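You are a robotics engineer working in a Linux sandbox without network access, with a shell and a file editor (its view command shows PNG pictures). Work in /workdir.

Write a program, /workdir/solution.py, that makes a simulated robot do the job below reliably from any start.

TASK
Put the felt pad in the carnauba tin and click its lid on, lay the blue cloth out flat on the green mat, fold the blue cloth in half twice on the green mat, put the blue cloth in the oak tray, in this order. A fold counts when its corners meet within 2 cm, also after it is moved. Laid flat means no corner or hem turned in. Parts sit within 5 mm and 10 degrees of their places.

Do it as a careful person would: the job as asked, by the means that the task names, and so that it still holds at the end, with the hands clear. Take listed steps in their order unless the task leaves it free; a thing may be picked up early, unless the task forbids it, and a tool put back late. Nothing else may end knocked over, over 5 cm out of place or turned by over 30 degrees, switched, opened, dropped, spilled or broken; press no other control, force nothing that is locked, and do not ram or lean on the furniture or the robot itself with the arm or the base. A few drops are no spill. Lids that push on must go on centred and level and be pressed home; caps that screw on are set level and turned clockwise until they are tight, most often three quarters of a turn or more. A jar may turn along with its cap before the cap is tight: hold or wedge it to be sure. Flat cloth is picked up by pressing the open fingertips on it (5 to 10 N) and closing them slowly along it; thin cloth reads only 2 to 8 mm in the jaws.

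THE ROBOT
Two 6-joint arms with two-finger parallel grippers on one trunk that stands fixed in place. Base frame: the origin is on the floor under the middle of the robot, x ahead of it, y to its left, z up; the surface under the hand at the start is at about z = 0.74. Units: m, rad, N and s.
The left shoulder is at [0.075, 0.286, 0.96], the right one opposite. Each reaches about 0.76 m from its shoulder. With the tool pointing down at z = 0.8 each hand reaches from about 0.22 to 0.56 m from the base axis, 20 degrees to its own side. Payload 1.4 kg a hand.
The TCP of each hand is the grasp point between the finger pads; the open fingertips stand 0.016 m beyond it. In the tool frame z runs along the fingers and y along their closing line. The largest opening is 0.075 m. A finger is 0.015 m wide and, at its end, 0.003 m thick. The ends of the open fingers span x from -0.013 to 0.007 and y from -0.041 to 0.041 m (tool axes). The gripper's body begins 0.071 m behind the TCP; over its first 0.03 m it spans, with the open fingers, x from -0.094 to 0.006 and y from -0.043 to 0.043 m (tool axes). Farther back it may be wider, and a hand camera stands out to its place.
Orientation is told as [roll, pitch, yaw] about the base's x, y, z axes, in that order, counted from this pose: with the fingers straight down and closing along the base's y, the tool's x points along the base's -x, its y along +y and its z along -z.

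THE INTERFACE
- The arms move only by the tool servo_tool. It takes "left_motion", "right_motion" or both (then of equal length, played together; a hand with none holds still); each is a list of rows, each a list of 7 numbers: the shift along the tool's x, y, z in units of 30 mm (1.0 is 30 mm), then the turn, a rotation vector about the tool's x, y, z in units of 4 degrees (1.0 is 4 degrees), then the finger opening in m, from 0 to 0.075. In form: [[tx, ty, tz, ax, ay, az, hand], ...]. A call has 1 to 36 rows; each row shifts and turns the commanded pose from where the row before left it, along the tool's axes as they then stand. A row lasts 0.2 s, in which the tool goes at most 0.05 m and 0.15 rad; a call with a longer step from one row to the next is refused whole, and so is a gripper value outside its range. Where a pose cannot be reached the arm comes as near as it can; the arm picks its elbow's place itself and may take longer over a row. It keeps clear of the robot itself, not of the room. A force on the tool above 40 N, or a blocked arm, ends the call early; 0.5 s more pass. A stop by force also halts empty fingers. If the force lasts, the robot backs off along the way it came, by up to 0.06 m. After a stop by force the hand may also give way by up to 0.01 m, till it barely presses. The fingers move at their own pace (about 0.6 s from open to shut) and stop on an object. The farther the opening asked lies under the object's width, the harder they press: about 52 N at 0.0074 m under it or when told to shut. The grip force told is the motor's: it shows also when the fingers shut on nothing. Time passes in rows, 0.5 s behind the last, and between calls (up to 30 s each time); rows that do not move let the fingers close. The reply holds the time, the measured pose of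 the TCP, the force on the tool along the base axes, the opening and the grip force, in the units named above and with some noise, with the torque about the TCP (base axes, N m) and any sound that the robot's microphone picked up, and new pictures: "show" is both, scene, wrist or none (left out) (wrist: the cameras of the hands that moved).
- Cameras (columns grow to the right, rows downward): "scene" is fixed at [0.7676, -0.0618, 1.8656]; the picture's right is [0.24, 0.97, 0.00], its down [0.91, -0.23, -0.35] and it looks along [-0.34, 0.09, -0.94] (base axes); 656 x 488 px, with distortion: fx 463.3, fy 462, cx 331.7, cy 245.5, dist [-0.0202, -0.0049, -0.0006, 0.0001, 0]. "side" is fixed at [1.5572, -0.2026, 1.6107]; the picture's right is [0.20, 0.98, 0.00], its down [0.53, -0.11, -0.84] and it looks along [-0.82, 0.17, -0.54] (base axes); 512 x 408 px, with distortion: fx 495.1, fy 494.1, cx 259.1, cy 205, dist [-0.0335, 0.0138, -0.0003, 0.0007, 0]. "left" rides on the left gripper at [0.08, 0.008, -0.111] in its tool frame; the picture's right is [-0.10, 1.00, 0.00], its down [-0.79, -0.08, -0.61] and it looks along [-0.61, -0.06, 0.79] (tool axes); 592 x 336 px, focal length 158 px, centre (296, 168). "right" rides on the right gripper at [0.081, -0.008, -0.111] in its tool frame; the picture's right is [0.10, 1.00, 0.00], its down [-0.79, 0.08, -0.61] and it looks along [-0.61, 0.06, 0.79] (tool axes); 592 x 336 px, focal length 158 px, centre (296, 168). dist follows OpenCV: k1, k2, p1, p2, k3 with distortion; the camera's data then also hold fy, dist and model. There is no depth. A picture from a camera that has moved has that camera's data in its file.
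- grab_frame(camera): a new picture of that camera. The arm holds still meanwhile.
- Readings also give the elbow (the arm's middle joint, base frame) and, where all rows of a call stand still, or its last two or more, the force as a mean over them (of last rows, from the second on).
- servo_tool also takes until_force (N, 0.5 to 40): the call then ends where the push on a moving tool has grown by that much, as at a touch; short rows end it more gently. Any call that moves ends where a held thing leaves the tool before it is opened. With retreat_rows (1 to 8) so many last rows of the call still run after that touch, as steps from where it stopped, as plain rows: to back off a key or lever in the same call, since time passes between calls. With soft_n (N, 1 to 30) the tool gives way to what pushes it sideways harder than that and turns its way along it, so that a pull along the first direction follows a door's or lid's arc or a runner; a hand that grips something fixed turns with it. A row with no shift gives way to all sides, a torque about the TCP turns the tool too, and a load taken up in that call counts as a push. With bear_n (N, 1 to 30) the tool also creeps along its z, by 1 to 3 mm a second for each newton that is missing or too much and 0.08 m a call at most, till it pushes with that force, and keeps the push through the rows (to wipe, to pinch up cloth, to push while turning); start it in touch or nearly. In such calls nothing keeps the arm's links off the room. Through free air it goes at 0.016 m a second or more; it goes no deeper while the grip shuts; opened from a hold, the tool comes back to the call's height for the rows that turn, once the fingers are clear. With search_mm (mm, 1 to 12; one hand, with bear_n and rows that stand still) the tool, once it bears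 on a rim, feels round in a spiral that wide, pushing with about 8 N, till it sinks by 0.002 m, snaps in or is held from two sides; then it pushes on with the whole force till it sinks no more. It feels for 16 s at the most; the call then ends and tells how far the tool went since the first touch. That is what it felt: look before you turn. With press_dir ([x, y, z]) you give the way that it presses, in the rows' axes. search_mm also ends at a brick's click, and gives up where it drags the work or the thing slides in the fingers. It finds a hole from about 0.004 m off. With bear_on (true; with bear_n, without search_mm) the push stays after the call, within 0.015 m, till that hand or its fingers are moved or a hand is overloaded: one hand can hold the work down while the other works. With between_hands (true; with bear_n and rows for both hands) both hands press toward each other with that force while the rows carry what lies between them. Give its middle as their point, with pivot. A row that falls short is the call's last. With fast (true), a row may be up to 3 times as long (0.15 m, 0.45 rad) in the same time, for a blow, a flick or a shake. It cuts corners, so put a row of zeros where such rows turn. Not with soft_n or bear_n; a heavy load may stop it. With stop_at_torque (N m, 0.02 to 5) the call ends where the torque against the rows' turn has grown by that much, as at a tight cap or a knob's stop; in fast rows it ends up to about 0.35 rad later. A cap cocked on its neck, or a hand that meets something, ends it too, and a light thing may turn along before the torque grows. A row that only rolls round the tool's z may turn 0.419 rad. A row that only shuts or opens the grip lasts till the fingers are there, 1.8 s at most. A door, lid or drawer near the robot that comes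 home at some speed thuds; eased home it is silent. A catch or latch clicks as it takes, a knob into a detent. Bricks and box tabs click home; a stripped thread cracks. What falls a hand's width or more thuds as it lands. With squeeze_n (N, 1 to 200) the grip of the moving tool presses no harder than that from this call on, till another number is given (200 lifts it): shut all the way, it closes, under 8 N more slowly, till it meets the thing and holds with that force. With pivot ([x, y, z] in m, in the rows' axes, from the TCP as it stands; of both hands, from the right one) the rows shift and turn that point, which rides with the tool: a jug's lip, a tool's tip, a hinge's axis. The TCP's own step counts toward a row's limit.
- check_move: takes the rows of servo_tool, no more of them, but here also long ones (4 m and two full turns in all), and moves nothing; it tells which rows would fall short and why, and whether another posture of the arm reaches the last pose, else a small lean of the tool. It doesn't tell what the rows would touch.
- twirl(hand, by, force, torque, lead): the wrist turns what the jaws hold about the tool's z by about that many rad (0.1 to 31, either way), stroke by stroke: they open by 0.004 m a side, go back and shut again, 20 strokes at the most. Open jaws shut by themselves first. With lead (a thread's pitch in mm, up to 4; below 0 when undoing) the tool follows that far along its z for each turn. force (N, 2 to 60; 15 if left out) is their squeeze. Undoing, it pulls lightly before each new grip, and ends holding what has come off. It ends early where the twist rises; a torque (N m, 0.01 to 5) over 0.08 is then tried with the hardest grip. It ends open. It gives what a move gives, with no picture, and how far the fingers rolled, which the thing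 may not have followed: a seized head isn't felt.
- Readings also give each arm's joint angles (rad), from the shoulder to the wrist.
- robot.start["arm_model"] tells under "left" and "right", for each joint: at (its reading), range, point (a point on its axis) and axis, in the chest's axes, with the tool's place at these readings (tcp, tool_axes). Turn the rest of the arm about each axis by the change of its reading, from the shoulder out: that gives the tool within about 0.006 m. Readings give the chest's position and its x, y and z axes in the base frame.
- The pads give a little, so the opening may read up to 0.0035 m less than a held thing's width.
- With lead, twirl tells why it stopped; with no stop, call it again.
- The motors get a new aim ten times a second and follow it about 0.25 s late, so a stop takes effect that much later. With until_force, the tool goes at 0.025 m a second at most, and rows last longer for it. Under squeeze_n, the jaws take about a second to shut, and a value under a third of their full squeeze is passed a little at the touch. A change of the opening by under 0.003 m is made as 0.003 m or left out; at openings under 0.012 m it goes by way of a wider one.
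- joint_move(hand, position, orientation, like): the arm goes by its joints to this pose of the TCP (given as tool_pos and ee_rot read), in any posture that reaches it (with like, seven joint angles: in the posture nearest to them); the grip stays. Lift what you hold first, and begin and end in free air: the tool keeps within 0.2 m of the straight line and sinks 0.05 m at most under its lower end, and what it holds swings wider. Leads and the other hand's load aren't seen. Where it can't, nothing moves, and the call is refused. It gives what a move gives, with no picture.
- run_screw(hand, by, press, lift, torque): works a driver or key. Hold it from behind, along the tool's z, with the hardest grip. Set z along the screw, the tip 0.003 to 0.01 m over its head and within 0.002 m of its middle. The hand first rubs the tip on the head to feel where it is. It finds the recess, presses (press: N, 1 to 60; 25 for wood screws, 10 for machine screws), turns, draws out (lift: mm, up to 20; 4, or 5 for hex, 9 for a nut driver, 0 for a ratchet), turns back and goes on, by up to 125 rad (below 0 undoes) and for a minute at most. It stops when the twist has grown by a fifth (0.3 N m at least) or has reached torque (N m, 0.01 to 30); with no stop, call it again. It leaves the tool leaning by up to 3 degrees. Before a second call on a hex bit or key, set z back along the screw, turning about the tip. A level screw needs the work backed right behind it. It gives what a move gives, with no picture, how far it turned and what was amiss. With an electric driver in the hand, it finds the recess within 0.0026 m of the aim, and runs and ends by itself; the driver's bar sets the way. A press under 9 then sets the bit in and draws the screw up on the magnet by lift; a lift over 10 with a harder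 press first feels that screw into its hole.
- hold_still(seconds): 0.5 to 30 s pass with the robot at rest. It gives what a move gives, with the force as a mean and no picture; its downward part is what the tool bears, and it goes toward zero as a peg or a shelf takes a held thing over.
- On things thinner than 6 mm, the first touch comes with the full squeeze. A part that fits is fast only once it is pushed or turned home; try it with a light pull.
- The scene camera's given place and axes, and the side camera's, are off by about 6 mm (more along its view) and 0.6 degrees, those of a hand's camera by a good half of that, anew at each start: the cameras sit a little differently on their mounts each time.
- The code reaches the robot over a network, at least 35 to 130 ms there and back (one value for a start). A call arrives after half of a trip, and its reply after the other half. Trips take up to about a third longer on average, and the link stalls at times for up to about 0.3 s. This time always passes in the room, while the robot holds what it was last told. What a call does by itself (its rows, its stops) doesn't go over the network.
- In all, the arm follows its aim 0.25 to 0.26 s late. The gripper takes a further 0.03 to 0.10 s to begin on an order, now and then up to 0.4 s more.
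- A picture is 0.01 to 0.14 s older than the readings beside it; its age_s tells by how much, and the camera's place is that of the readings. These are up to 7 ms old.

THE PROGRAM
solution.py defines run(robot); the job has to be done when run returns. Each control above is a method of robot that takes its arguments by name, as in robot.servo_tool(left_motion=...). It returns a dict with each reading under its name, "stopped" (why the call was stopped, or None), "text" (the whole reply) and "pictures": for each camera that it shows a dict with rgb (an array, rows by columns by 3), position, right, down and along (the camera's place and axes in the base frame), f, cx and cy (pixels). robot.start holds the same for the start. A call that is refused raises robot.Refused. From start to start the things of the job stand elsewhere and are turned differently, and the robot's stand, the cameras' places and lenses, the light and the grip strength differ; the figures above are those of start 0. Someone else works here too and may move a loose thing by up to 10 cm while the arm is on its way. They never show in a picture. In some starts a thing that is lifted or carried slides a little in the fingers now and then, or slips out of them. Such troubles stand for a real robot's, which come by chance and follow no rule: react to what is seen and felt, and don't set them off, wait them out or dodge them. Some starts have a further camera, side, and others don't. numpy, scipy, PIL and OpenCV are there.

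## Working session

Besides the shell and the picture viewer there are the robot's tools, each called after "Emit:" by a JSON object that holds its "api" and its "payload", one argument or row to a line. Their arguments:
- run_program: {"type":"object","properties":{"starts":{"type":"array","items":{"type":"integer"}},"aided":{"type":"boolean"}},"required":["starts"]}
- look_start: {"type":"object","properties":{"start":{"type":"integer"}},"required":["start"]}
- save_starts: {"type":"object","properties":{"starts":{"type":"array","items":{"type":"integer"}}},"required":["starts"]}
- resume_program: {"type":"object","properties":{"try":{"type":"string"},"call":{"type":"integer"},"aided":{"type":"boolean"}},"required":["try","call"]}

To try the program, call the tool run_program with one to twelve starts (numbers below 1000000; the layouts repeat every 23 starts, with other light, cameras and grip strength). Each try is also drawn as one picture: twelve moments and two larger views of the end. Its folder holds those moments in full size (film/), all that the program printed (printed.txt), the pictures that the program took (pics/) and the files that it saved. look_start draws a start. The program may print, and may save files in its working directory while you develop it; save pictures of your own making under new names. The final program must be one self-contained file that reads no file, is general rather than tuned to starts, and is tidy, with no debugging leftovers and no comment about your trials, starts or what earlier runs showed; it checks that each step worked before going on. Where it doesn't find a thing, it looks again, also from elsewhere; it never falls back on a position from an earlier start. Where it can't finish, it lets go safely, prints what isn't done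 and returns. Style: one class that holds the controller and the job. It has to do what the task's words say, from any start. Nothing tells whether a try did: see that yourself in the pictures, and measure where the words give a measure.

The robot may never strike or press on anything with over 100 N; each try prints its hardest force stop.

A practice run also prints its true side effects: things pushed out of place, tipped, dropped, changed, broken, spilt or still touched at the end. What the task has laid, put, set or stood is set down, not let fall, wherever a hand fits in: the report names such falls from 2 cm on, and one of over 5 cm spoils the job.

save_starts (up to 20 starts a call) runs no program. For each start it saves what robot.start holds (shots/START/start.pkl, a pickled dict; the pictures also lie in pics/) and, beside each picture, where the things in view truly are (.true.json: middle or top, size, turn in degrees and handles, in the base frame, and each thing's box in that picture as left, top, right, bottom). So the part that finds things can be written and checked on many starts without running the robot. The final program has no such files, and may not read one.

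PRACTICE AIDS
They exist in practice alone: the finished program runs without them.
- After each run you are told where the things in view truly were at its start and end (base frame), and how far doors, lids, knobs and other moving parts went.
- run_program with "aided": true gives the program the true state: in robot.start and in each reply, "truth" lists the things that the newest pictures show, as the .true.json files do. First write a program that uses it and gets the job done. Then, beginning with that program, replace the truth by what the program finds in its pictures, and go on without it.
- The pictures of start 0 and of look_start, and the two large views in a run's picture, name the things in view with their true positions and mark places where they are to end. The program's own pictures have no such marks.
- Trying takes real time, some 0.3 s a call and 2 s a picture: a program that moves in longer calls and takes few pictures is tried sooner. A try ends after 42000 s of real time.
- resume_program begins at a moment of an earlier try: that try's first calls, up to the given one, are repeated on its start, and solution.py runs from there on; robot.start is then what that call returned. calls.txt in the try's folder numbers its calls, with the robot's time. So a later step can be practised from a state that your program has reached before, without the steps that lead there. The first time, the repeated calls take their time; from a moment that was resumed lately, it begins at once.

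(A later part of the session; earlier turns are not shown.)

```bash
cd /workdir; wc -l src/*.py job.py; cat src/70_cloth.py
```

```text
    66 src/10_head.py
   214 src/20_geom.py
   152 src/30_vision.py
    96 src/40_tray_vision.py
   110 src/42_cloth_vision.py
   243 src/50_ctrl.py
   245 src/60_tray.py
   387 src/70_cloth.py
     3 src/90_tail.py
  1516 job.py
  3032 total
    # ------------------------------------------------------------ handling cloth

    def see_cloth(self):
        for _ in range(3):
            self.park()
            self.scene = self.look("scene")
            outline = cloth_outline(self.scene, self.mat)
            if outline is not None:
                return outline
        raise RuntimeError("the blue cloth was not found")

    def sweep(self, *stations, **options):
        """Takes hands through stations, each of which gives every hand's pose."""
        return self.move({hand: [station[hand] for station in stations] for hand in stations[0]}, **options)

    def grip_at(self, hand, tip, inset=INSET, lean=0.1):
        """The pose on the bench that closes as nearly across a tip of the cloth as the arm allows, or None."""
        point = at_height(tip.place + inset * tip.inward, TABLE)
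        facing = outward(hand, point)
        twist = wrapped(bearing(tip.inward) - facing, np.pi) if tip.yaw is None else wrapped(tip.yaw - facing)
        for share in np.linspace(1, 0, 21):
            pose = self.reaching(hand, point, lean, facing + share * twist)
            if pose is not None:
                return pose
        return None

    def arms_clear(self, *stations):
        """Whether the arms keep clear of each other in these stations, with a finger's width to spare."""
        motions = {}
        for hand, side in SIDE.items():
            poses = [self.as_read(hand, self.nearest_to(hand, shifted(each[hand], [0, -0.01 * side, 0])))
                     for each in stations]
            motions[hand + "_motion"] = [row_between(*step, OPEN) for step in zip([self.aim[hand]] + poses, poses)]
        return "other arm" not in self.robot.check_move(**motions)["text"]

    def hover(self, grips, opening):
        """Brings the hands, from outside, to just above their grips; tells whether they got there."""
        middle = np.mean([pose[:3, 3] for pose in grips.values()], axis=0)
        apart = {hand: shifted(pose, 0.05 * UP + (0.12 - min(length(pose[:3, 3] - middle), 0.12))
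                               * unit(pose[:3, 3] - middle)) for hand, pose in grips.items()}
        there = all(length(self.tip(hand) - pose[:3, 3]) < 0.04 for hand, pose in grips.items())
        if not (there or self.travel(apart, opening=opening, height=TABLE + 0.08)):
            return False
        self.sweep(raised(grips, 0.019), opening=opening)
        self.settle(raised(grips, 0.016), within=0.002, tries=2)
        self.grips.update(grips)
        return True

    def shut_slowly(self, *hands, opening=0.008):
        rows = int((self.opening[hands[0]] - opening) / 0.0059)
        self.sweep(dict.fromkeys(hands), opening=opening, rows=rows, squeeze_n=200)

    def tighten(self, hands, force):
        """Shuts the fingers step by step, only until they hold so hard: a crushed tuck does not fall open again."""
        for opening in (0.008, 0.0048, 0.0016):
            loose = [hand for hand in hands if self.squeeze(hand) < force and self.opening[hand] > opening + 0.003]
            if loose:
                self.sweep(dict.fromkeys(loose), opening=opening)

    def nip(self, grips, force):
        """Presses the open fingers on the cloth, closes them along it and lifts the tuck."""
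        self.sweep(grips, {hand: pushing(hand, pose, -force * UP) for hand, pose in grips.items()}, rows=2)
        self.shut_slowly(*grips)
        self.tighten(grips, 7)
        self.sweep(raised(grips, 0.002))
        self.tighten(grips, 3)
        self.sweep(raised(grips, 0.02), rows=2)

    def pinch(self, tips, inset=INSET, opening=PINCH, lean=0.1):
        """Pinches the cloth up at each hand's tip, deeper and wider where that fails; tells whether all hold."""
        for more in (0.0, 0.005, 0.012):
            grips = {hand: self.grip_at(hand, tip, inset + more, lean) for hand, tip in tips.items()
                     if not (more and self.holding(hand))}
            if not grips or any(pose is None for pose in grips.values()):
                break
            if not self.hover(grips, min(opening + 2 * more, WIDE_PINCH)):
                break
            self.nip(grips, 6.5 + 200 * more)
        return self.holding(*tips)

    def holding(self, *hands):
        return all(0.0008 < self.width(hand) < 0.025 and self.squeeze(hand) > 0.6 for hand in hands)

    def let_go(self, *hands, opening=PINCH):
        self.sweep(dict.fromkeys(hands), opening=opening)
        self.withdraw(*hands)

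    def set_down(self, *hands, opening=PINCH):
        """Lets go of the cloth; where a carry ended early, only after lowering it onto the bench."""
        for hand in hands:
            x, y, height = self.tip(hand) - TABLE * UP
            if height > 0.03 and self.holding(hand):
                place = [np.clip(x, self.mat[0] - 0.05, 0.58), max(y, self.mat[1] - 0.05)]
                self.carry([{hand: placed(self.pose(hand), at_height(place, TABLE + up))} for up in (height, 0.015)])
        self.let_go(*hands, opening=opening)

    def withdraw(self, *hands):
        self.sweep({hand: shifted(self.aimed(hand), 0.02 * UP - 0.03 * self.aimed(hand)[:3, 2]) for hand in hands},
                   speed=0.12)

    def carry(self, stations, speed=0.2):
        """Takes hands smoothly through stations, as nearly as they reach; tells whether all still hold."""
        steps = []
        for first, second in zip([{hand: self.aimed(hand) for hand in stations[0]}] + stations, stations):
            count = max(rows_between(first[hand], second[hand], 0.95 * speed) for hand in first)
            steps += [{hand: self.nearest_to(hand, blend(first[hand], second[hand], (row + 1) / count))
                       for hand in first} for row in range(count)]
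        return self.sweep(*steps, speed=speed, calm=True) and self.holding(*stations[0])

    def lined_up(self, middle, angle, gap, height, tilt=0.0):
        """A station for both hands on such a line, set against it as at the pinch, then tilted about it."""
        station, change = {}, angle - line_between(self.grips)[1]
        for hand, side in SIDE.items():
            yaw = yaw_of(self.grips[hand])
            pose = tilted(turned(self.grips[hand], np.clip(yaw + change, -2.2, 2.2) - yaw), angle - np.pi / 2, tilt)
            station[hand] = placed(pose, at_height(middle + side * gap / 2 * heading(angle), TABLE + height))
        return station

    def hoisting(self, middle, gap, height):
        """Stations that lift what both hands hold until it hangs, and bring them abreast."""
        first_middle, first_angle, _ = line_between(self.grips)
        return [self.lined_up(first_middle + moved * (middle - first_middle),
                              first_angle + swung * wrapped(np.pi / 2 - first_angle), gap, height)
                for moved, swung in ((0.4, 0.3), (0.7, 0.7), (1.0, 1.0))]

    def stretch(self):
        """Draws the hands apart until the cloth between them is taut; tells how far apart that is."""
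        for _ in range(10):
            self.sweep({hand: shifted(self.aimed(hand), [0, 0.015 * side, 0]) for hand, side in SIDE.items()}, rows=2)
            gap = self.tip("left")[1] - self.tip("right")[1]
            if self.aimed("left")[1, 3] - self.aimed("right")[1, 3] - gap > 0.014 or not self.holding(*SIDE):
                break
        return gap

    def hang_out(self, tips):
        """Lifts the cloth by the first of the tips in reach and draws it out, so that its farthest corner trails."""
        x, y = self.spot[0] - 0.02, max(self.mat[1] - 0.09, -0.15)
        for hand, tip in product(SIDE, tips):
            if self.grip_at(hand, tip) is not None:
                if self.pinch({hand: tip}):
                    way = [(np.clip(y, tip.place[1] - 0.2, tip.place[1] + 0.1), 0.47), (y, 0.47), (y + 0.08, 0.4),
                           (y + 0.4, 0.06), (y + 0.48, 0.01)]
                    self.carry([{hand: leaning([x, across, TABLE + height], -0.6 * SIDE[hand], 0.1)}
                                for across, height in way])
                return self.set_down(hand)
        raise RuntimeError("the cloth lies out of reach")

    def laying(self, way, start, end):
        """Places and heights through which to lay hanging cloth down this way, along x from start to end."""
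        span = np.clip(start, max(0.26, self.mat[0] - MAT / 2 - 0.02), 0.73) - end[0]
        return [(end + [np.clip(span, -to_go, to_go), 0], height) for to_go, height in way]

    def lay_out(self, tips, way):
        """Lifts the cloth by two tips, stretches it and lays it down along the way."""
        if self.pinch(tips):
            gap = max(line_between(self.grips)[2] - 0.035, 0.16)
            if self.carry(self.hoisting(way[0][0], gap, way[0][1] + 0.015)):
                gap = self.stretch() - 0.012
            self.carry([self.lined_up(place, np.pi / 2, gap, height) for place, height in way], 0.16)
        self.set_down(*SIDE)

    def plan_lay(self, outline, spent):
        """The best tips that both hands can lay the cloth out by, the way, and whether it may then lie flat."""
        for flaws, tips, beyond in pairs_of(outline, spent):
            self.grips = {hand: self.grip_at(hand, tip) for hand, tip in tips.items()}
            if flaws < 0.19 and all(pose is not None for pose in self.grips.values()):
                last = beyond and flaws < 0.1 and spread_of(outline) > 0.55
                y = self.spot[1] if last else max(0, self.mat[1] + 0.08)
                x = self.spot[0] - 0.147 if beyond else max(0.64, self.mat[0] + 0.11)
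                way = self.laying(LAYING, 1.0 * beyond, np.array([x, y]))
                gap = max(line_between(self.grips)[2] - 0.035, 0.16)
                if self.arms_clear(raised(self.grips, 0.08), self.grips, *self.hoisting(way[0][0], gap, way[0][1]),
                                   self.lined_up(way[-1][0], np.pi / 2, gap, 0.02)):
                    return tips, way, last
        return None

    def smooth(self, corners, left, right):
        """Presses on two corners and strokes them outward."""
        tips = {"left": corner_tip(corners, left), "right": corner_tip(corners, right)}
        grips = {hand: self.grip_at(hand, tip) for hand, tip in tips.items()}
        if all(pose is not None for pose in grips.values()) and self.travel(raised(grips, 0.02), opening=0.0):
            self.settle(raised(grips, 0.02), within=0.003, tries=1)
            out = {hand: at_height(-tip.inward, 0) for hand, tip in tips.items()}
            self.sweep(grips, {hand: pushing(hand, pose, -4 * UP) for hand, pose in grips.items()},
                       *({hand: pushing(hand, shifted(pose, far * out[hand]), pull * out[hand] - 4 * UP)
                          for hand, pose in grips.items()} for far, pull in ((0.015, 2), (0.006, 0))), rows=3)
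            self.sweep(raised({hand: self.pose(hand) for hand in SIDE}, 0.04))

    def flatten(self):
        """Lays the cloth out again and again, by the best corners that show, until it lies flat on the mat."""
        outline, spent, tries = self.see_cloth(), [], 0
        for attempt in range(20):
            plan = self.plan_lay(outline, spent) if tries < 8 and (attempt or spread_of(outline) > 0.45) else None
            if plan is None:
                self.hang_out(sorted(tips_of(outline), key=lambda tip: 0.1 * near_any(tip, spent)
                                     - length(tip.place - outline.mean(axis=0))))
                spent, tries = [self.tip("left")[:2]], 0
                outline = self.see_cloth()
                continue
            tips, way, last = plan
            self.lay_out(tips, way)
            spent, tries = [self.tip(hand)[:2] for hand in SIDE], tries + 1
            outline = self.see_cloth()
            for left, right in ((3, 1), (2, 0)):
                if last and 0.004 < misshape(outline, (CLOTH, CLOTH)) < 0.016:
                    self.smooth(four_corners(outline)[0], left, right)
                    outline = self.see_cloth()
            if last and misshape(outline, (CLOTH, CLOTH)) <= 0.007:
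                return four_corners(outline)[0]
        raise RuntimeError("the cloth would not lie flat")

    def halve(self, corners, lean, run):
        """Lifts the cloth by its middle line, so that the halves hang together, and lays them down over this run."""
        tips = halving_line(self.scene, corners)
        grips = {hand: self.grip_at(hand, tip, 0.018, lean) for hand, tip in tips.items()}
        if any(pose is None for pose in grips.values()) or not self.hover(grips, WIDE_PINCH):
            raise RuntimeError("the middle of the cloth is out of reach")
        if self.pinch({hand: halving_line(self.look(hand), corners)[hand] for hand in SIDE}, 0.018, WIDE_PINCH, lean):
            middle, _, gap = line_between(self.grips)
            end = np.array([max(0.37, self.mat[0] - 0.17), middle[1]])
            way = self.laying(HALVING, end[0] + run, end)
            if self.carry(self.hoisting(way[0][0], gap + 0.004, way[0][1] + 0.025)):
                self.carry([self.lined_up(place, np.pi / 2, gap + 0.004, height, 0.7) for place, height in way], 0.12)
        self.set_down(*SIDE, opening=0.024)

    def swivel(self, corners, goal):
        """Presses on two opposite corners of the halved cloth and turns it on the mat, till its fold lies on the right."""
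        middle, angle = corners.mean(axis=0), np.pi / 2 - bearing(corners[1:3].mean(axis=0) - corners.mean(axis=0))
        tips = {"left": corner_tip(corners, 2), "right": corner_tip(corners, 0)}
        stations, pressed = [], []
        for part in np.linspace(0, 1, 21):
            frame = np.r_[middle + part * (goal - middle), part * angle]
            points = {hand: from_frame(frame, tip.place + 0.045 * tip.inward - middle) for hand, tip in tips.items()}
            stations.append({hand: self.nearest_to(hand, leaning(at_height(point, TABLE + 0.003),
                                                                 frame[2] - 0.8 - 0.5 * SIDE[hand], 0.0))
                             for hand, point in points.items()})
            pressed.append({hand: pushing(hand, pose, at_height(unit(points[hand] - frame[:2]), -6))
                            for hand, pose in stations[-1].items()})
        self.travel(raised(stations[0], 0.025), opening=0.0)
        self.sweep(stations[0], pressed[0], rows=2)
        self.sweep(*pressed, speed=0.1)
        self.sweep(stations[-1], raised(stations[-1], 0.04))
        self.park("left")

    def steer(self, places, angle):
        """Presses the open fingers on the folded cloth and slides it through the places, turning it on the first leg."""
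        places = np.concatenate([np.linspace(first, second, 16) for first, second in zip(places, places[1:])])
        yaw = (outward("right", places[0]) + outward("right", places[-1]) - angle) / 2
        poses = [self.reaching("right", at_height(place, level_at(self.tray, place) + 0.006),
                               yaw=yaw + angle * min(step / 15, 1)) for step, place in enumerate(places)]
        if all(pose is not None for pose in poses) and self.travel({"right": shifted(poses[0], 0.025 * UP)}, opening=OPEN):
            self.go("right", poses[0], pushing("right", poses[0], -6 * UP), rows=2)
            self.go("right", *(pushing("right", pose, -6 * UP) for pose in poses), speed=0.1, rest=1)
            self.go("right", shifted(self.pose("right"), 0.04 * UP))

    def see_square(self, opening):
        """Finds the folded cloth, whose open corner lies at about this bearing from its middle."""
        outline = self.see_cloth()
        if misshape(outline, (CLOTH / 2, CLOTH / 2)) > 0.03:
            raise RuntimeError("the cloth is not folded square")
        corners = four_corners(outline)[0]
        corners = np.roll(corners, -np.argmax(corners @ heading(opening)), axis=0)
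        ends = outer_corners(self.scene, corners, level_at(self.tray, corners[0]) + 0.004)
        tip = Tip(ends.mean(axis=0), np.pi / 2, unit(corners[2] - ends.mean(axis=0)))
        self.square = Square(corners, tip, length(ends[0] - ends[1]))

    def gather(self, tip, toward):
        """Shuts the fingers on the open corner from beside it, which brings the four corners together.

        The hand is turned to suit a way toward that place. Gives its pose, or None if it holds nothing.
        """
        place = tip.place + 0.015 * tip.inward
        facing = outward("right", (place + toward) / 2)
        grip = self.nearest_to("right", leaning(at_height(place, level_at(self.tray, place)),
                                                facing + wrapped(bearing(tip.inward) - facing, np.pi), 0.0))
        self.hover({"right": grip}, OPEN)
        self.go("right", grip, pushing("right", grip, -3 * UP), rows=2)
        self.shut_slowly("right", opening=0.014)
        self.go("right", shifted(grip, 0.001 * UP))
        self.tighten(["right"], 3)
        return grip

    def tow(self, tip, way):
        """Draws the folded cloth by its open corner through (place, height) of the way, then pats the corner down."""
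        grip = self.gather(tip, way[-1][0])
        self.carry([{"right": placed(grip, at_height(*step))} for step in way], 0.08)
        self.go("right", None, opening=0.04)
        place = self.tip("right")[:2] - 0.007 * tip.inward
        pat = self.nearest_to("right", placed(grip, at_height(place, level_at(self.tray, place) + 0.008)))
        inside = shifted(pat, at_height(0.04 * tip.inward, 0.004))
        self.go("right", shifted(pat, 0.035 * UP))
        self.go("right", shifted(inside, 0.03 * UP), opening=0.008, rows=3)
        self.go("right", inside, pat, pushing("right", pat, -3 * UP), speed=0.06, rows=2)
        self.go("right", shifted(pat, 0.04 * UP))

    def square_up(self):
        """Lifts the open corner, gathered, until the layers have slid into line."""
        for within in (0.015, 0.017, 0.019):
            if self.square.apart < within:
                return
            tip = self.square.tip
            level, frame = level_at(self.tray, tip.place), np.r_[tip.place, bearing(tip.inward)]
            self.tow(tip, [(from_frame(frame, step[:2]), level + step[2])
                           for step in ((0.035, 0, 0.07), (0.035, 0.025, 0.07), (0.035, -0.025, 0.07),
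                                        (0.035, 0, 0.07), (0.008, 0, 0.006))])
            self.see_square(bearing(-tip.inward))
        if self.square.apart > 0.023:
            raise RuntimeError("the corners of the cloth do not meet")

    def line_up(self):
        """Slides and turns the folded cloth, a little at a time, until it points at the tray's corner."""
        way = self.tray[2] + self.entry
        start = self.tray[:2] + RUN_UP * heading(way)
        for _ in range(7):
            middle, opening = self.square.corners.mean(axis=0), bearing(-self.square.tip.inward)
            angle = wrapped(way + np.pi - opening)
            if abs(angle) < 0.1 and length(middle - start) < 0.015:
                break
            goal = start if abs(angle) < 1.15 else (middle + start) / 2
            angle = np.clip(angle, -1.15, 1.15)
            self.steer([middle, [goal[0], max(middle[1], goal[1])], goal], angle)
            self.see_square(opening + 0.6 * angle)

    # ------------------------------------------------------------ the job

    def fold_twice(self, corners):
        self.halve(corners, 0.1, 0.26)
        outline = self.see_cloth()
        if misshape(outline, (CLOTH / 2, CLOTH)) > 0.016:
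            raise RuntimeError("the first fold is crooked")
        self.swivel(four_corners(outline)[0], [self.spot[0], np.clip(0, self.mat[1] - 0.1, self.mat[1] + 0.1)])
        outline = self.see_cloth()
        if misshape(outline, (CLOTH, CLOTH / 2)) > 0.02:
            raise RuntimeError("the halved cloth would not turn")
        self.halve(four_corners(outline)[0], 0.45, 0.23)
        self.see_square(np.pi / 4)
        self.square_up()

    def fold_cloth(self):
        """Lays the cloth flat and folds it twice, from the beginning again where a fold goes wrong."""
        self.slide_tray(self.plan_bench())
        for _ in range(4):
            corners = self.flatten()
            with suppress(RuntimeError):
                return self.fold_twice(corners)
        raise RuntimeError("the folds would not come out straight")

    def stow_cloth(self):
        back = heading(self.tray[2] + self.entry)
        for _ in range(3):
            self.line_up()
            tip = self.square.tip
            self.tow(tip, [(tip.place + 0.015 * back, TABLE + 0.06), (self.tray[:2] + 0.05 * back, TABLE + 0.06),
                           (self.tray[:2] - 0.03 * back, TABLE + 0.04), (self.tray[:2] - 0.092 * back, TABLE + 0.014)])
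            self.see_square(bearing(-back))
            if abs(into_frame(self.tray, self.square.corners)).max() < TRAY_OUTER:
                return self.square_up()
        raise RuntimeError("the cloth would not go into the tray")

    def survey(self):
        self.calibrate()
        self.spot = np.clip([0.44, 0], self.mat[:2] - 0.035, self.mat[:2] + 0.03)
        self.see_tray(self.mat[:2] - [0, 0.33])
        self.home = self.tray

    def tidy_up(self):
        """Lets go of what is still held, slides the tray back to where it stood and takes the hands away."""
        held = [hand for hand in SIDE if self.reading[hand + "_grasp_force"] > 1.5]
        if held and self.mat is not None:
            self.set_down(*held, opening=OPEN)
        if self.home is not None:
            self.see_tray(self.tray[:2])
            self.slide_tray(self.home)
        self.park()

    def run(self):
        steps = [(self.survey, "finding the things"), (self.put_pad_in_tin, "pad into the tin"),
                 (self.put_lid_on, "lid on the tin"), (self.fold_cloth, "cloth laid flat and folded twice"),
                 (self.stow_cloth, "cloth into the tray")]
        for todo in (steps, [(self.tidy_up, "tray back in its place, hands clear")]):
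            try:
                while todo:
                    todo[0][0]()
                    todo.pop(0)
            except (RuntimeError, self.robot.Refused) as trouble:
                print(f"Stopped: {trouble}. Not done: {'; '.join(name for _, name in todo)}.")
```

```bash
cd /workdir; cat src/10_head.py src/20_geom.py src/50_ctrl.py
```

```text
"""Packs a waxing kit away: pad into the tin, lid on, cloth laid flat, folded twice, into the tray.

The mat's edges tie the scene camera and both arms into one frame, in which all places are told.
A pose is a 4 x 4 matrix with the tool's axes and the point between the fingertips.
"""
import re
from collections import namedtuple
from contextlib import suppress
from itertools import permutations, product

import cv2
import numpy as np
from scipy import ndimage
from scipy.interpolate import interp1d
from scipy.optimize import least_squares
from scipy.spatial.transform import Rotation

# The things of the job (m).
TABLE = 0.74
MAT = 0.44
CLOTH = 0.325
TRAY_FLOOR, LEDGE_TOP, TRAY_TOP = TABLE + 0.008, TABLE + 0.018, TABLE + 0.032
TRAY_INNER, TRAY_WALL, TRAY_OUTER, TRAY_LEDGE = 0.104, 0.109, 0.114, 0.198  # from the middle of its well
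RUN_UP = 0.31  # from the folded cloth to the middle of the well
Round = namedtuple("Round", "name radius height look bite squeeze", defaults=[None, None])
PAD = Round("felt pad", 0.0195, 0.019, "felt", bite=0.0065, squeeze=15)
TIN = Round("tin", 0.025, 0.032, "wax")  # as it stands out of the ledge
LID = Round("lid", 0.028, 0.013, "metal", bite=0.009, squeeze=200)
RIM = LEDGE_TOP + TIN.height
WAX = LEDGE_TOP + 0.0095  # what the pad lies on in the tin
SEAT = LEDGE_TOP + 0.023  # the lower edge of the lid on the tin
WOOD, BLUE = -0.25, 0.28  # against the mat, wood is less blue than the first, the cloth more than the second

# The robot.
SIDE = {"left": 1, "right": -1}
OTHER = {"left": "right", "right": "left"}
OPEN, WIDE_PINCH, PINCH = 0.075, 0.072, 0.038
INSET = 0.02  # from a corner of the cloth to the pinch
FEELING = np.array([[0, 0], [-2, 2], [-2, -2], [3, 0], [0, 4], [0, -4]]) / 1000  # steps aside where a part jams
# Ways of laying hanging cloth down (distance still to go, height): shallow while its hem lands.
LAYING = (0.45, 0.32), (0.27, 0.268), (0.17, 0.195), (0.05, 0.045), (0.0, 0.007)
HALVING = (0.26, 0.152), (0.125, 0.103), (0.042, 0.04), (0.0, 0.012)
ROW_TIME, ROW_SHIFT, ROW_TURN, MOST_ROWS = 0.2, 0.03, np.radians(4), 36
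UPPER_ARM, FOREARM, WRIST, ELBOW_SET = 0.264, 0.2522, 0.074, 0.2405
TIP_BEYOND_TCP = 0.016
TIP_FROM_WRIST = np.array([0.0441, 0.0, 0.1664 + TIP_BEYOND_TCP])
HAND_CAMERA = np.array([0.081, 0.0, -0.128])
OPEN_TIPS = np.array([[0.0058, -0.0395, 0.0], [0.0058, 0.0395, 0.0]])  # as the hand's camera sees them
JOINTS_LOW = np.array([-1.4, -1.2, 0.75, -1.45, 0.2, -1.95])
JOINTS_HIGH = np.array([1.4, 1.9, 2.9, 1.47, 2.95, 1.95])
JOINTS_SPARE = np.array([0.1, 0.1, 0.15, 0.06, 0.1, 0.1])
JOINT_STIFFNESS = np.array([80.0, 80.0, 80.0, 10.0, 10.0, 10.0])  # N m / rad
TILTS = sorted(0.04 * np.arange(-16, 43), key=abs)
FINGERS_DOWN = np.diag([-1.0, 1.0, -1.0])
UP = np.array([0.0, 0.0, 1.0])

# How an arm differs from its readings: joint offsets (6), sag (4), shift and turn of its
# mount (6), shift and turn of its camera (6). What is usual, and the spread about that.
USUAL_ERRORS = np.r_[0, 0.004, 0.009, 0, 0, 0, 0.001, 0, 0.0073, 0.002, 0, 0, 0, 0, -0.018, 0, np.zeros(6)]
ERROR_SPREAD = np.r_[0.006, 0.008, 0.008, 0.06, 0.02, 0.04, 0.0003, 0.0005, 0.001, 0.0015,
                     0.025, 0.02, 0.005, 0.003, 0.004, 0.01, 0.0025, 0.0025, 0.004, 0.006, 0.006, 0.006]

Square = namedtuple("Square", "corners tip apart")  # the folded cloth, its open corner, and the spread there
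Tip = namedtuple("Tip", "place angle inward yaw", defaults=[None])  # yaw: of the hand, if it matters


# ---------------------------------------------------------------- geometry

def turn(axis, angle):
    """Rotation about the x, y or z axis."""
    i, j = {"x": (1, 2), "y": (2, 0), "z": (0, 1)}[axis]
    matrix = np.eye(3)
    matrix[i, i] = matrix[j, j] = np.cos(angle)
    matrix[j, i], matrix[i, j] = np.sin(angle), -np.sin(angle)
    return matrix


def pose_of(point, axes):
    pose = np.eye(4)
    pose[:3, :3], pose[:3, 3] = axes, point
    return pose


def nudge(values):
    """The pose made by a shift and a rotation vector."""
    return pose_of(values[:3], cv2.Rodrigues(np.array(values[3:6], float))[0])


def placed(pose, point):
    return pose_of(point, pose[:3, :3])


def shifted(pose, shift):
    return placed(pose, pose[:3, 3] + shift)


def raised(poses, height):
    return {hand: shifted(pose, height * UP) for hand, pose in poses.items()}


def yaw_of(pose):
    """The heading of a tool, counted as if it were swung upright."""
    axes = pose[:3, :3] @ FINGERS_DOWN
    return np.arctan2(axes[1, 0] - axes[0, 1], axes[0, 0] + axes[1, 1])


def carried(pose, points):
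    return np.asarray(points) @ pose[:3, :3].T + pose[:3, 3]


def turn_between(first, second):
    return Rotation.from_matrix(first[:3, :3].T @ second[:3, :3]).as_rotvec()


def blend(first, second, part):
    axes = first[:3, :3] @ cv2.Rodrigues(turn_between(first, second) * part)[0]
    return pose_of(first[:3, 3] * (1 - part) + second[:3, 3] * part, axes)


def at_height(points, height):
    points = np.asarray(points, float)[..., :2]
    return np.concatenate([points, np.full(points.shape[:-1] + (1,), height)], axis=-1)


def length(vectors):
    return np.linalg.norm(vectors, axis=-1)


def unit(vectors):
    return vectors / (length(vectors)[..., None] + 1e-12)


def heading(angle):
    return np.stack([np.cos(angle), np.sin(angle)], axis=-1)


def bearing(vector):
    return np.arctan2(vector[..., 1], vector[..., 0])


def wrapped(angle, period=2 * np.pi):
    return (angle + period / 2) % period - period / 2


def from_frame(frame, points):
    """Points told in a frame (x, y, yaw) on the table, as places on the table."""
    return np.asarray(points) @ turn("z", frame[2])[:2, :2].T + frame[:2]


def into_frame(frame, points):
    return (np.asarray(points)[..., :2] - frame[:2]) @ turn("z", frame[2])[:2, :2]


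def rectangle(frame, size):
    """Corners in the order near right, far right, far left, near left (at yaw 0)."""
    return from_frame(frame, np.array([[-1, -1], [1, -1], [1, 1], [-1, 1]]) * np.asarray(size) / 2)


def line_between(poses):
    """The middle, bearing and length of the line from the right hand's pose to the left's."""
    left, right = (poses[hand][:2, 3] for hand in SIDE)
    return (left + right) / 2, bearing(left - right), length(left - right)


def sides_of(corners):
    return zip(corners, np.roll(corners, -1, axis=0))


def aside(first, second, points):
    """How far points lie to the left of the line from first to second."""
    return (points - first) @ heading(bearing(second - first) + np.pi / 2)


# ---------------------------------------------------------------- arms

def shoulder(hand):
    return np.array([0.06, 0.3 * SIDE[hand], 0.96])


def arm_pose(hand, joints):
    side = SIDE[hand]
    slopes = np.array([joints[1], joints[1] + joints[2] - ELBOW_SET, joints[1:4].sum()])
    links = np.array([UPPER_ARM, FOREARM, WRIST])
    swing = turn("z", -side * joints[0])
    wrist = swing @ [0.02 + links @ np.sin(slopes), 0, links @ np.cos(slopes)]
    axes = (swing @ turn("y", slopes[2] - np.pi) @ turn("x", side * (joints[4] - np.pi / 2))
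            @ turn("z", side * joints[5]) @ FINGERS_DOWN)
    return pose_of(shoulder(hand) + wrist + axes @ TIP_FROM_WRIST, axes)


def arm_joints(hand, pose):
    side = SIDE[hand]
    wrist = carried(pose, -TIP_FROM_WRIST) - shoulder(hand)
    swing = bearing(wrist)
    axes = turn("z", -swing) @ pose[:3, :3] @ FINGERS_DOWN
    lean = -np.arctan2(axes[0, 2], axes[2, 2])
    tilt = -np.arcsin(np.clip(axes[1, 2], -1, 1))
    roll = np.arctan2(axes[1, 0], axes[1, 1])
    out = length(wrist[:2]) - 0.02 - WRIST * np.sin(lean)
    up = wrist[2] + WRIST * np.cos(lean)
    cosine = (out ** 2 + up ** 2 - UPPER_ARM ** 2 - FOREARM ** 2) / (2 * UPPER_ARM * FOREARM)
    bend = np.arccos(np.clip(cosine, -1, 1))
    lift = np.arctan2(out, up) - np.arctan2(FOREARM * np.sin(bend), UPPER_ARM + FOREARM * np.cos(bend))
    elbow = bend + ELBOW_SET
    return np.array([-side * swing, lift, elbow, np.pi - lean - lift - elbow,
                     np.pi / 2 + side * tilt, side * roll])


def reaches(hand, pose):
    joints = arm_joints(hand, pose)
    return bool((joints > JOINTS_LOW).all() and (joints < JOINTS_HIGH).all())


def within_limits(hand, pose):
    joints, low = arm_joints(hand, pose), JOINTS_LOW - JOINTS_SPARE
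    drawn_in = max(0, low[2] - joints[2]) * np.array([0, -0.5, 1, -0.5, 0, 0])
    return arm_pose(hand, np.clip(joints + drawn_in, low, JOINTS_HIGH + JOINTS_SPARE))


def has_room(pose):
    """Whether a hand and its camera keep clear of the bench and of the robot's chest."""
    (x, y, z), camera = pose[:3, 3], carried(pose, HAND_CAMERA)
    off_chest = z > 0.9 or min(abs(y), abs(camera[1])) > 0.48 or (x > 0.235 and camera[0] > 0.183)
    return off_chest and camera[2] > TABLE + 0.03


def true_pose(hand, joints, errors):
    """Where the hand is when its joints read so."""
    wrist_load = 1.3 * np.sin(joints[1:4].sum())
    elbow_load = wrist_load + 5 * np.sin(joints[1] + joints[2] - ELBOW_SET)
    shoulder_load = elbow_load + 8 * np.sin(joints[1])
    sag = [0, errors[6] * shoulder_load, errors[7] * elbow_load,
           errors[8] * wrist_load + errors[9] * np.tanh(10 * wrist_load), 0, 0]
    pose = shifted(arm_pose(hand, joints + errors[:6] + sag), -shoulder(hand))
    return shifted(nudge(errors[10:16]) @ pose, shoulder(hand))


def pushing(hand, pose, force):
    """The aim at which the soft joints bear on the fingertips with this force, and with no other."""
    joints = arm_joints(hand, pose)
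    levers = [(arm_pose(hand, joints + 1e-4 * step) - arm_pose(hand, joints))[:3, 3] / 1e-4 for step in np.eye(6)]
    return arm_pose(hand, joints + np.array(levers) @ force / JOINT_STIFFNESS)


def row_between(first, second, opening):
    """The row of servo_tool that leads from one pose to the next."""
    tcp = [0, 0, -TIP_BEYOND_TCP]
    shift = (carried(second, tcp) - carried(first, tcp)) @ first[:3, :3]
    return np.r_[shift / ROW_SHIFT, turn_between(first, second) / ROW_TURN, np.clip(opening, 0, OPEN)].tolist()


def rows_between(first, second, speed):
    return 1 + int(max(length(second[:3, 3] - first[:3, 3]) / (speed * ROW_TIME),
                       length(turn_between(first, second)) / 0.14))


def calmed(track):
    """A track of (pose, opening) averaged over one swing of the hanging cloth, so that it sets off none."""
    track = track[:1] + track + track[-1:] * 2
    points = ndimage.uniform_filter1d([pose[:3, 3] for pose, _ in track], 5, axis=0, mode="nearest")
    return [(placed(pose, point), opening) for (pose, opening), point in zip(track, points)]


def outward(hand, point):
    return bearing(np.asarray(point)[:2] - shoulder(hand)[:2])


def leaning(point, yaw, lean):
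    """Fingertips level with each other, leaning from straight down toward the heading yaw."""
    return pose_of(point, turn("z", yaw) @ turn("y", -lean) @ FINGERS_DOWN)


def turned(pose, angle):
    return pose_of(pose[:3, 3], turn("z", angle) @ pose[:3, :3])


def tilted(pose, toward, angle):
    return pose_of(pose[:3, 3], turn("z", toward) @ turn("y", -angle) @ turn("z", -toward) @ pose[:3, :3])


# ---------------------------------------------------------------- controller and job

class Job:
    """Drives both arms and does the job. A step that cannot be finished raises RuntimeError."""

    def __init__(self, robot):
        self.robot = robot
        self.clicked = False
        self.note(robot.start)
        self.aim = dict(self.read)
        self.grips = {}
        self.mount = {}
        self.opening = {hand: OPEN for hand in SIDE}
        self.errors = {hand: USUAL_ERRORS.copy() for hand in SIDE}
        self.scene_error = np.zeros(6)
        self.tint = {}
        self.gripper = {}
        self.scene = self.mat = self.spot = self.tray = self.home = self.entry = self.tin = self.square = None

    # ------------------------------------------------------------ moving

    def note(self, reply):
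        self.reading, self.read = reply, {}
        self.clicked |= any(sound in str(reply.get("heard")) for sound in ("snap", "click"))
        for hand in SIDE:
            axes = Rotation.from_euler("xyz", reply[hand + "_ee_rot"]).as_matrix() @ FINGERS_DOWN
            self.read[hand] = pose_of(reply[hand + "_tool_pos"] + TIP_BEYOND_TCP * axes[:, 2], axes)

    def corrected(self, hand, read):
        return true_pose(hand, arm_joints(hand, read), self.errors[hand])

    def as_read(self, hand, pose):
        """What the arm reads when the hand is truly at this pose."""
        read = pose
        for _ in range(3):
            joints = arm_joints(hand, read)
            read = arm_pose(hand, joints) @ np.linalg.inv(true_pose(hand, joints, self.errors[hand])) @ pose
        return read

    def pose(self, hand):
        return self.corrected(hand, self.read[hand])

    def aimed(self, hand):
        return self.corrected(hand, self.aim[hand])

    def tip(self, hand):
        return self.pose(hand)[:3, 3]

    def width(self, hand):
        return self.reading[hand + "_gripper_width"]

    def squeeze(self, hand):
        return self.reading[hand + "_grasp_force"]

    def can_reach(self, hand, pose):
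        return has_room(pose) and reaches(hand, self.as_read(hand, pose))

    def reaching(self, hand, point, lean=0.1, yaw=None):
        """A pose with level fingertips that leans as near to the given angle as the arm allows, or None."""
        yaw = outward(hand, point) if yaw is None else yaw
        poses = (leaning(point, yaw, lean + more) for more in TILTS)
        return next((pose for pose in poses if self.can_reach(hand, pose)), None)

    def nearest_to(self, hand, pose):
        """The pose in reach that comes nearest to this one: tilted if need be, else drawn in."""
        inward = at_height(unit([0.4, 0.3 * SIDE[hand]] - pose[:2, 3]), 0)
        for back, tilt in product(np.arange(0, 0.3, 0.01), TILTS):
            near = tilted(shifted(pose, back * inward), outward(hand, pose[:3, 3]), tilt)
            roll = SIDE[hand] * arm_joints(hand, near)[5]
            near = near @ nudge([0, 0, 0, 0, 0, roll - np.clip(roll, -1.8, 1.8)])
            if reaches(hand, near) and self.can_reach(hand, near):
                return near
        raise RuntimeError("a place lies out of reach")

    def play(self, tracks, **options):
        """Sends each hand's list of (pose as read, opening); tells whether it ran to its end.

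        A call also ends where cloth merely shifts in the fingers: then the rest is played.
        """
        while all(tracks.values()):
            motions = {hand + "_motion": [] for hand in tracks}
            for hand, track in tracks.items():
                for pose, opening in track[:MOST_ROWS]:
                    motions[hand + "_motion"].append(row_between(self.aim[hand], pose, opening))
                    self.aim[hand], self.opening[hand] = pose, opening
            self.note(self.robot.servo_tool(**motions, **options))
            shift = re.search(r"row (\d+).*left the tool", self.reading["stopped"] or "")
            tracks = {hand: track[int(shift[1]) - 1 if shift else MOST_ROWS:] for hand, track in tracks.items()}
            if self.reading["stopped"] or "out of reach" in self.reading["text"]:
                for hand in tracks:
                    self.aim_here(hand)
                if not shift:
                    return False
                count = max(rows_between(self.aim[hand], track[0][0], 0.15) for hand, track in tracks.items())
                tracks = {hand: [(blend(self.aim[hand], track[0][0], row / count), track[0][1])
                                 for row in range(1, count)] + track for hand, track in tracks.items()}
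        return True

    def aim_here(self, hand):
        """Makes the hand's present pose its aim, which is unknown after a call that ended early."""
        self.aim[hand] = self.read[hand]
        with suppress(self.robot.Refused):
            self.note(self.robot.joint_move(hand=hand, position=self.reading[hand + "_tool_pos"],
                                            orientation=self.reading[hand + "_ee_rot"],
                                            like=self.reading[hand + "_joint angles"]))

    def move(self, ways, speed=0.22, opening=None, rows=1, rest=0, calm=False, **options):
        """Moves hands together, each straight through its list of poses (None: stay).

        The fingers go to the opening over the first stretch; a stretch has at least so many rows.
        """
        tracks = {hand: [] for hand in ways}
        now = {hand: (self.aim[hand], self.opening[hand]) for hand in ways}
        for stretch in zip(*ways.values()):
            goals = {hand: now[hand][0] if pose is None else within_limits(hand, self.as_read(hand, pose))
                     for hand, pose in zip(ways, stretch)}
            count = max(rows, *(rows_between(now[hand][0], goal, speed) for hand, goal in goals.items()))
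            for hand, goal in goals.items():
                pose, gap = now[hand]
                change = 0 if opening is None else opening - gap
                tracks[hand] += [(blend(pose, goal, row / count), gap + change * row / count)
                                 for row in range(1, count + 1)]
                now[hand] = tracks[hand][-1]
        if calm:
            tracks = {hand: calmed([(self.aim[hand], self.opening[hand])] + track) for hand, track in tracks.items()}
        return self.play({hand: track + track[-1:] * rest for hand, track in tracks.items()}, **options)

    def go(self, hand, *poses, **options):
        return self.move({hand: poses}, **options)

    def settle(self, goals, within=0.0015, tries=3):
        """Works off what friction leaves between free hands and goals near them."""
        for _ in range(tries):
            misses = {hand: goal[:3, 3] - self.tip(hand) for hand, goal in goals.items()}
            misses = {hand: miss for hand, miss in misses.items() if within < length(miss) < 0.03}
            if not misses:
                return
            self.play({hand: [(shifted(self.aim[hand], 0.85 * miss), self.opening[hand])] * 2
                       for hand, miss in misses.items()})

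    def travel(self, goals, height=TABLE + 0.11, **options):
        """Takes hands to their goals, crossing the bench at no less than this height."""
        ways = {}
        for hand, goal in goals.items():
            start = self.aimed(hand)
            joints = np.linspace(arm_joints(hand, start), arm_joints(hand, goal), 4)
            way = [start] + [arm_pose(hand, between) for between in joints[1:-1]] + [goal]
            ways[hand] = [shifted(pose, UP * max(0, height - pose[2, 3])) for pose in way] + [goal]
        return self.move(ways, **options)

    def park(self, *hands):
        """Opens the hands and swings them out to the sides, clear of the scene camera's view."""
        goals = {hand: self.reaching(hand, [0.18, 0.55 * SIDE[hand], 0.98]) for hand in hands or SIDE}
        goals = {hand: goal for hand, goal in goals.items() if length(goal[:3, 3] - self.tip(hand)) > 0.03}
        if goals and not self.travel(goals, opening=OPEN):
            for hand, goal in 2 * list(goals.items()):
                self.go(hand, shifted(self.pose(hand), 0.08 * unit(self.tip(hand) - self.tip(OTHER[hand])) * [1, 1, 0]))
                self.travel({hand: goal}, opening=OPEN)

    # ------------------------------------------------------------ looking

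    def look(self, camera):
        picture = self.robot.grab_frame(camera=camera)["pictures"][camera]
        rgb = np.asarray(picture["rgb"], np.float32)
        dist = picture.get("dist")
        view = {"rgb": rgb, "grey": rgb.mean(axis=2), "pose": camera_pose(picture),
                "focal": np.array([picture["f"], picture.get("fy") or picture["f"]]),
                "centre": np.array([picture["cx"], picture["cy"]]),
                "dist": np.zeros(5) if dist is None else np.array(dist, float),
                "blind": self.gripper.get(camera, np.zeros(rgb.shape[:2], bool))}
        if camera in SIDE:
            mount = self.mount.setdefault(camera, np.linalg.inv(self.read[camera]) @ view["pose"])
            self.read[camera] = view["pose"] @ np.linalg.inv(mount)  # a hand may creep on after a call
            view["joints"] = arm_joints(camera, self.read[camera])
            view["pose"] = self.pose(camera) @ mount @ nudge(self.errors[camera][16:])
        else:
            view["pose"] = view["pose"] @ nudge(self.scene_error)
        if self.tint.get(camera) is None:
            self.tint[camera] = mat_tint(view, self.mat)
        tint = self.tint[camera]
        view["colour"] = chroma(rgb) - ((-0.15, -0.22) if tint is None else tint)
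        view["blue"] = view["colour"][..., 1] - view["colour"][..., 0]
        return view

    def calibrate(self):
        """Finds the mat, then fits the scene camera and both arms to its edges."""
        for hand in SIDE:
            self.look(hand)
        self.park()
        for _ in range(3):
            self.tint.clear()
            view = self.look("scene")
            self.mat = find_mat(view)
            if self.mat is not None:
                break
        else:
            raise RuntimeError("the green mat was not found")
        self.fit_scene_camera(view)
        views = {hand: [] for hand in SIDE}
        for ahead, aside, height, twist, lean in ((-0.08, 0.32, 0.15, -0.7, 0.0), (0.1, 0.22, 0.16, -0.3, 0.3),
                                                  (0.0, 0.15, 0.2, 0.8, 0.2), (-0.1, 0.15, 0.16, 0.2, -0.1),
                                                  (-0.1, 0.2, 0.13, -0.1, 0.6)):
            goals = {}
            for hand, side in SIDE.items():
                point = at_height(from_frame(self.mat, [ahead, aside * side]), TABLE + height)
                goals[hand] = self.nearest_to(hand, leaning(point, outward(hand, point) + twist * side, lean))
            self.travel(goals, rest=1)
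            for hand in SIDE:
                views[hand].append(self.look(hand))
        for hand in SIDE:
            self.fit_arm(hand, views[hand])

    def fit_scene_camera(self, view):
        rays = sight_lines(view, mat_edge(view))
        spread = np.array([0.006, 0.006, 0.012, 0.01, 0.01, 0.01])

        def misfit(error):
            pixels = off_mat_edge(view["pose"] @ nudge(error * spread), rays, self.mat) * view["focal"][0]
            return np.r_[2 * pixels, error]

        self.scene_error = spread * least_squares(misfit, np.zeros(6), loss="soft_l1").x

    def fit_arm(self, hand, views):
        mount = self.mount[hand]
        self.gripper[hand], tips = gripper_shape(views, project({**views[0], "pose": mount}, OPEN_TIPS))
        sightings = [(view["joints"], sight_lines(view, mat_edge(view))) for view in views]

        def misfit(scaled, tolerance):
            errors = USUAL_ERRORS + ERROR_SPREAD * scaled
            camera = mount @ nudge(errors[16:])
            pixels = views[0]["focal"][0] * np.concatenate(
                [off_mat_edge(true_pose(hand, joints, errors) @ camera, rays, self.mat)
                 for joints, rays in sightings])
            off_tips = project({**views[0], "pose": camera}, OPEN_TIPS) - tips
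            return np.r_[scaled, 3 * off_tips.ravel(), 0.6 * tolerance * np.arctan(pixels / tolerance)]

        scaled = np.zeros(len(USUAL_ERRORS))
        for tolerance in (15, 4, 1.5):
            fit = least_squares(misfit, scaled, args=(tolerance,), ftol=1e-3, max_nfev=15)
            scaled = fit.x
        self.errors[hand] = USUAL_ERRORS + ERROR_SPREAD * scaled
        return np.median(abs(fit.fun[len(scaled):])) / 0.6
```

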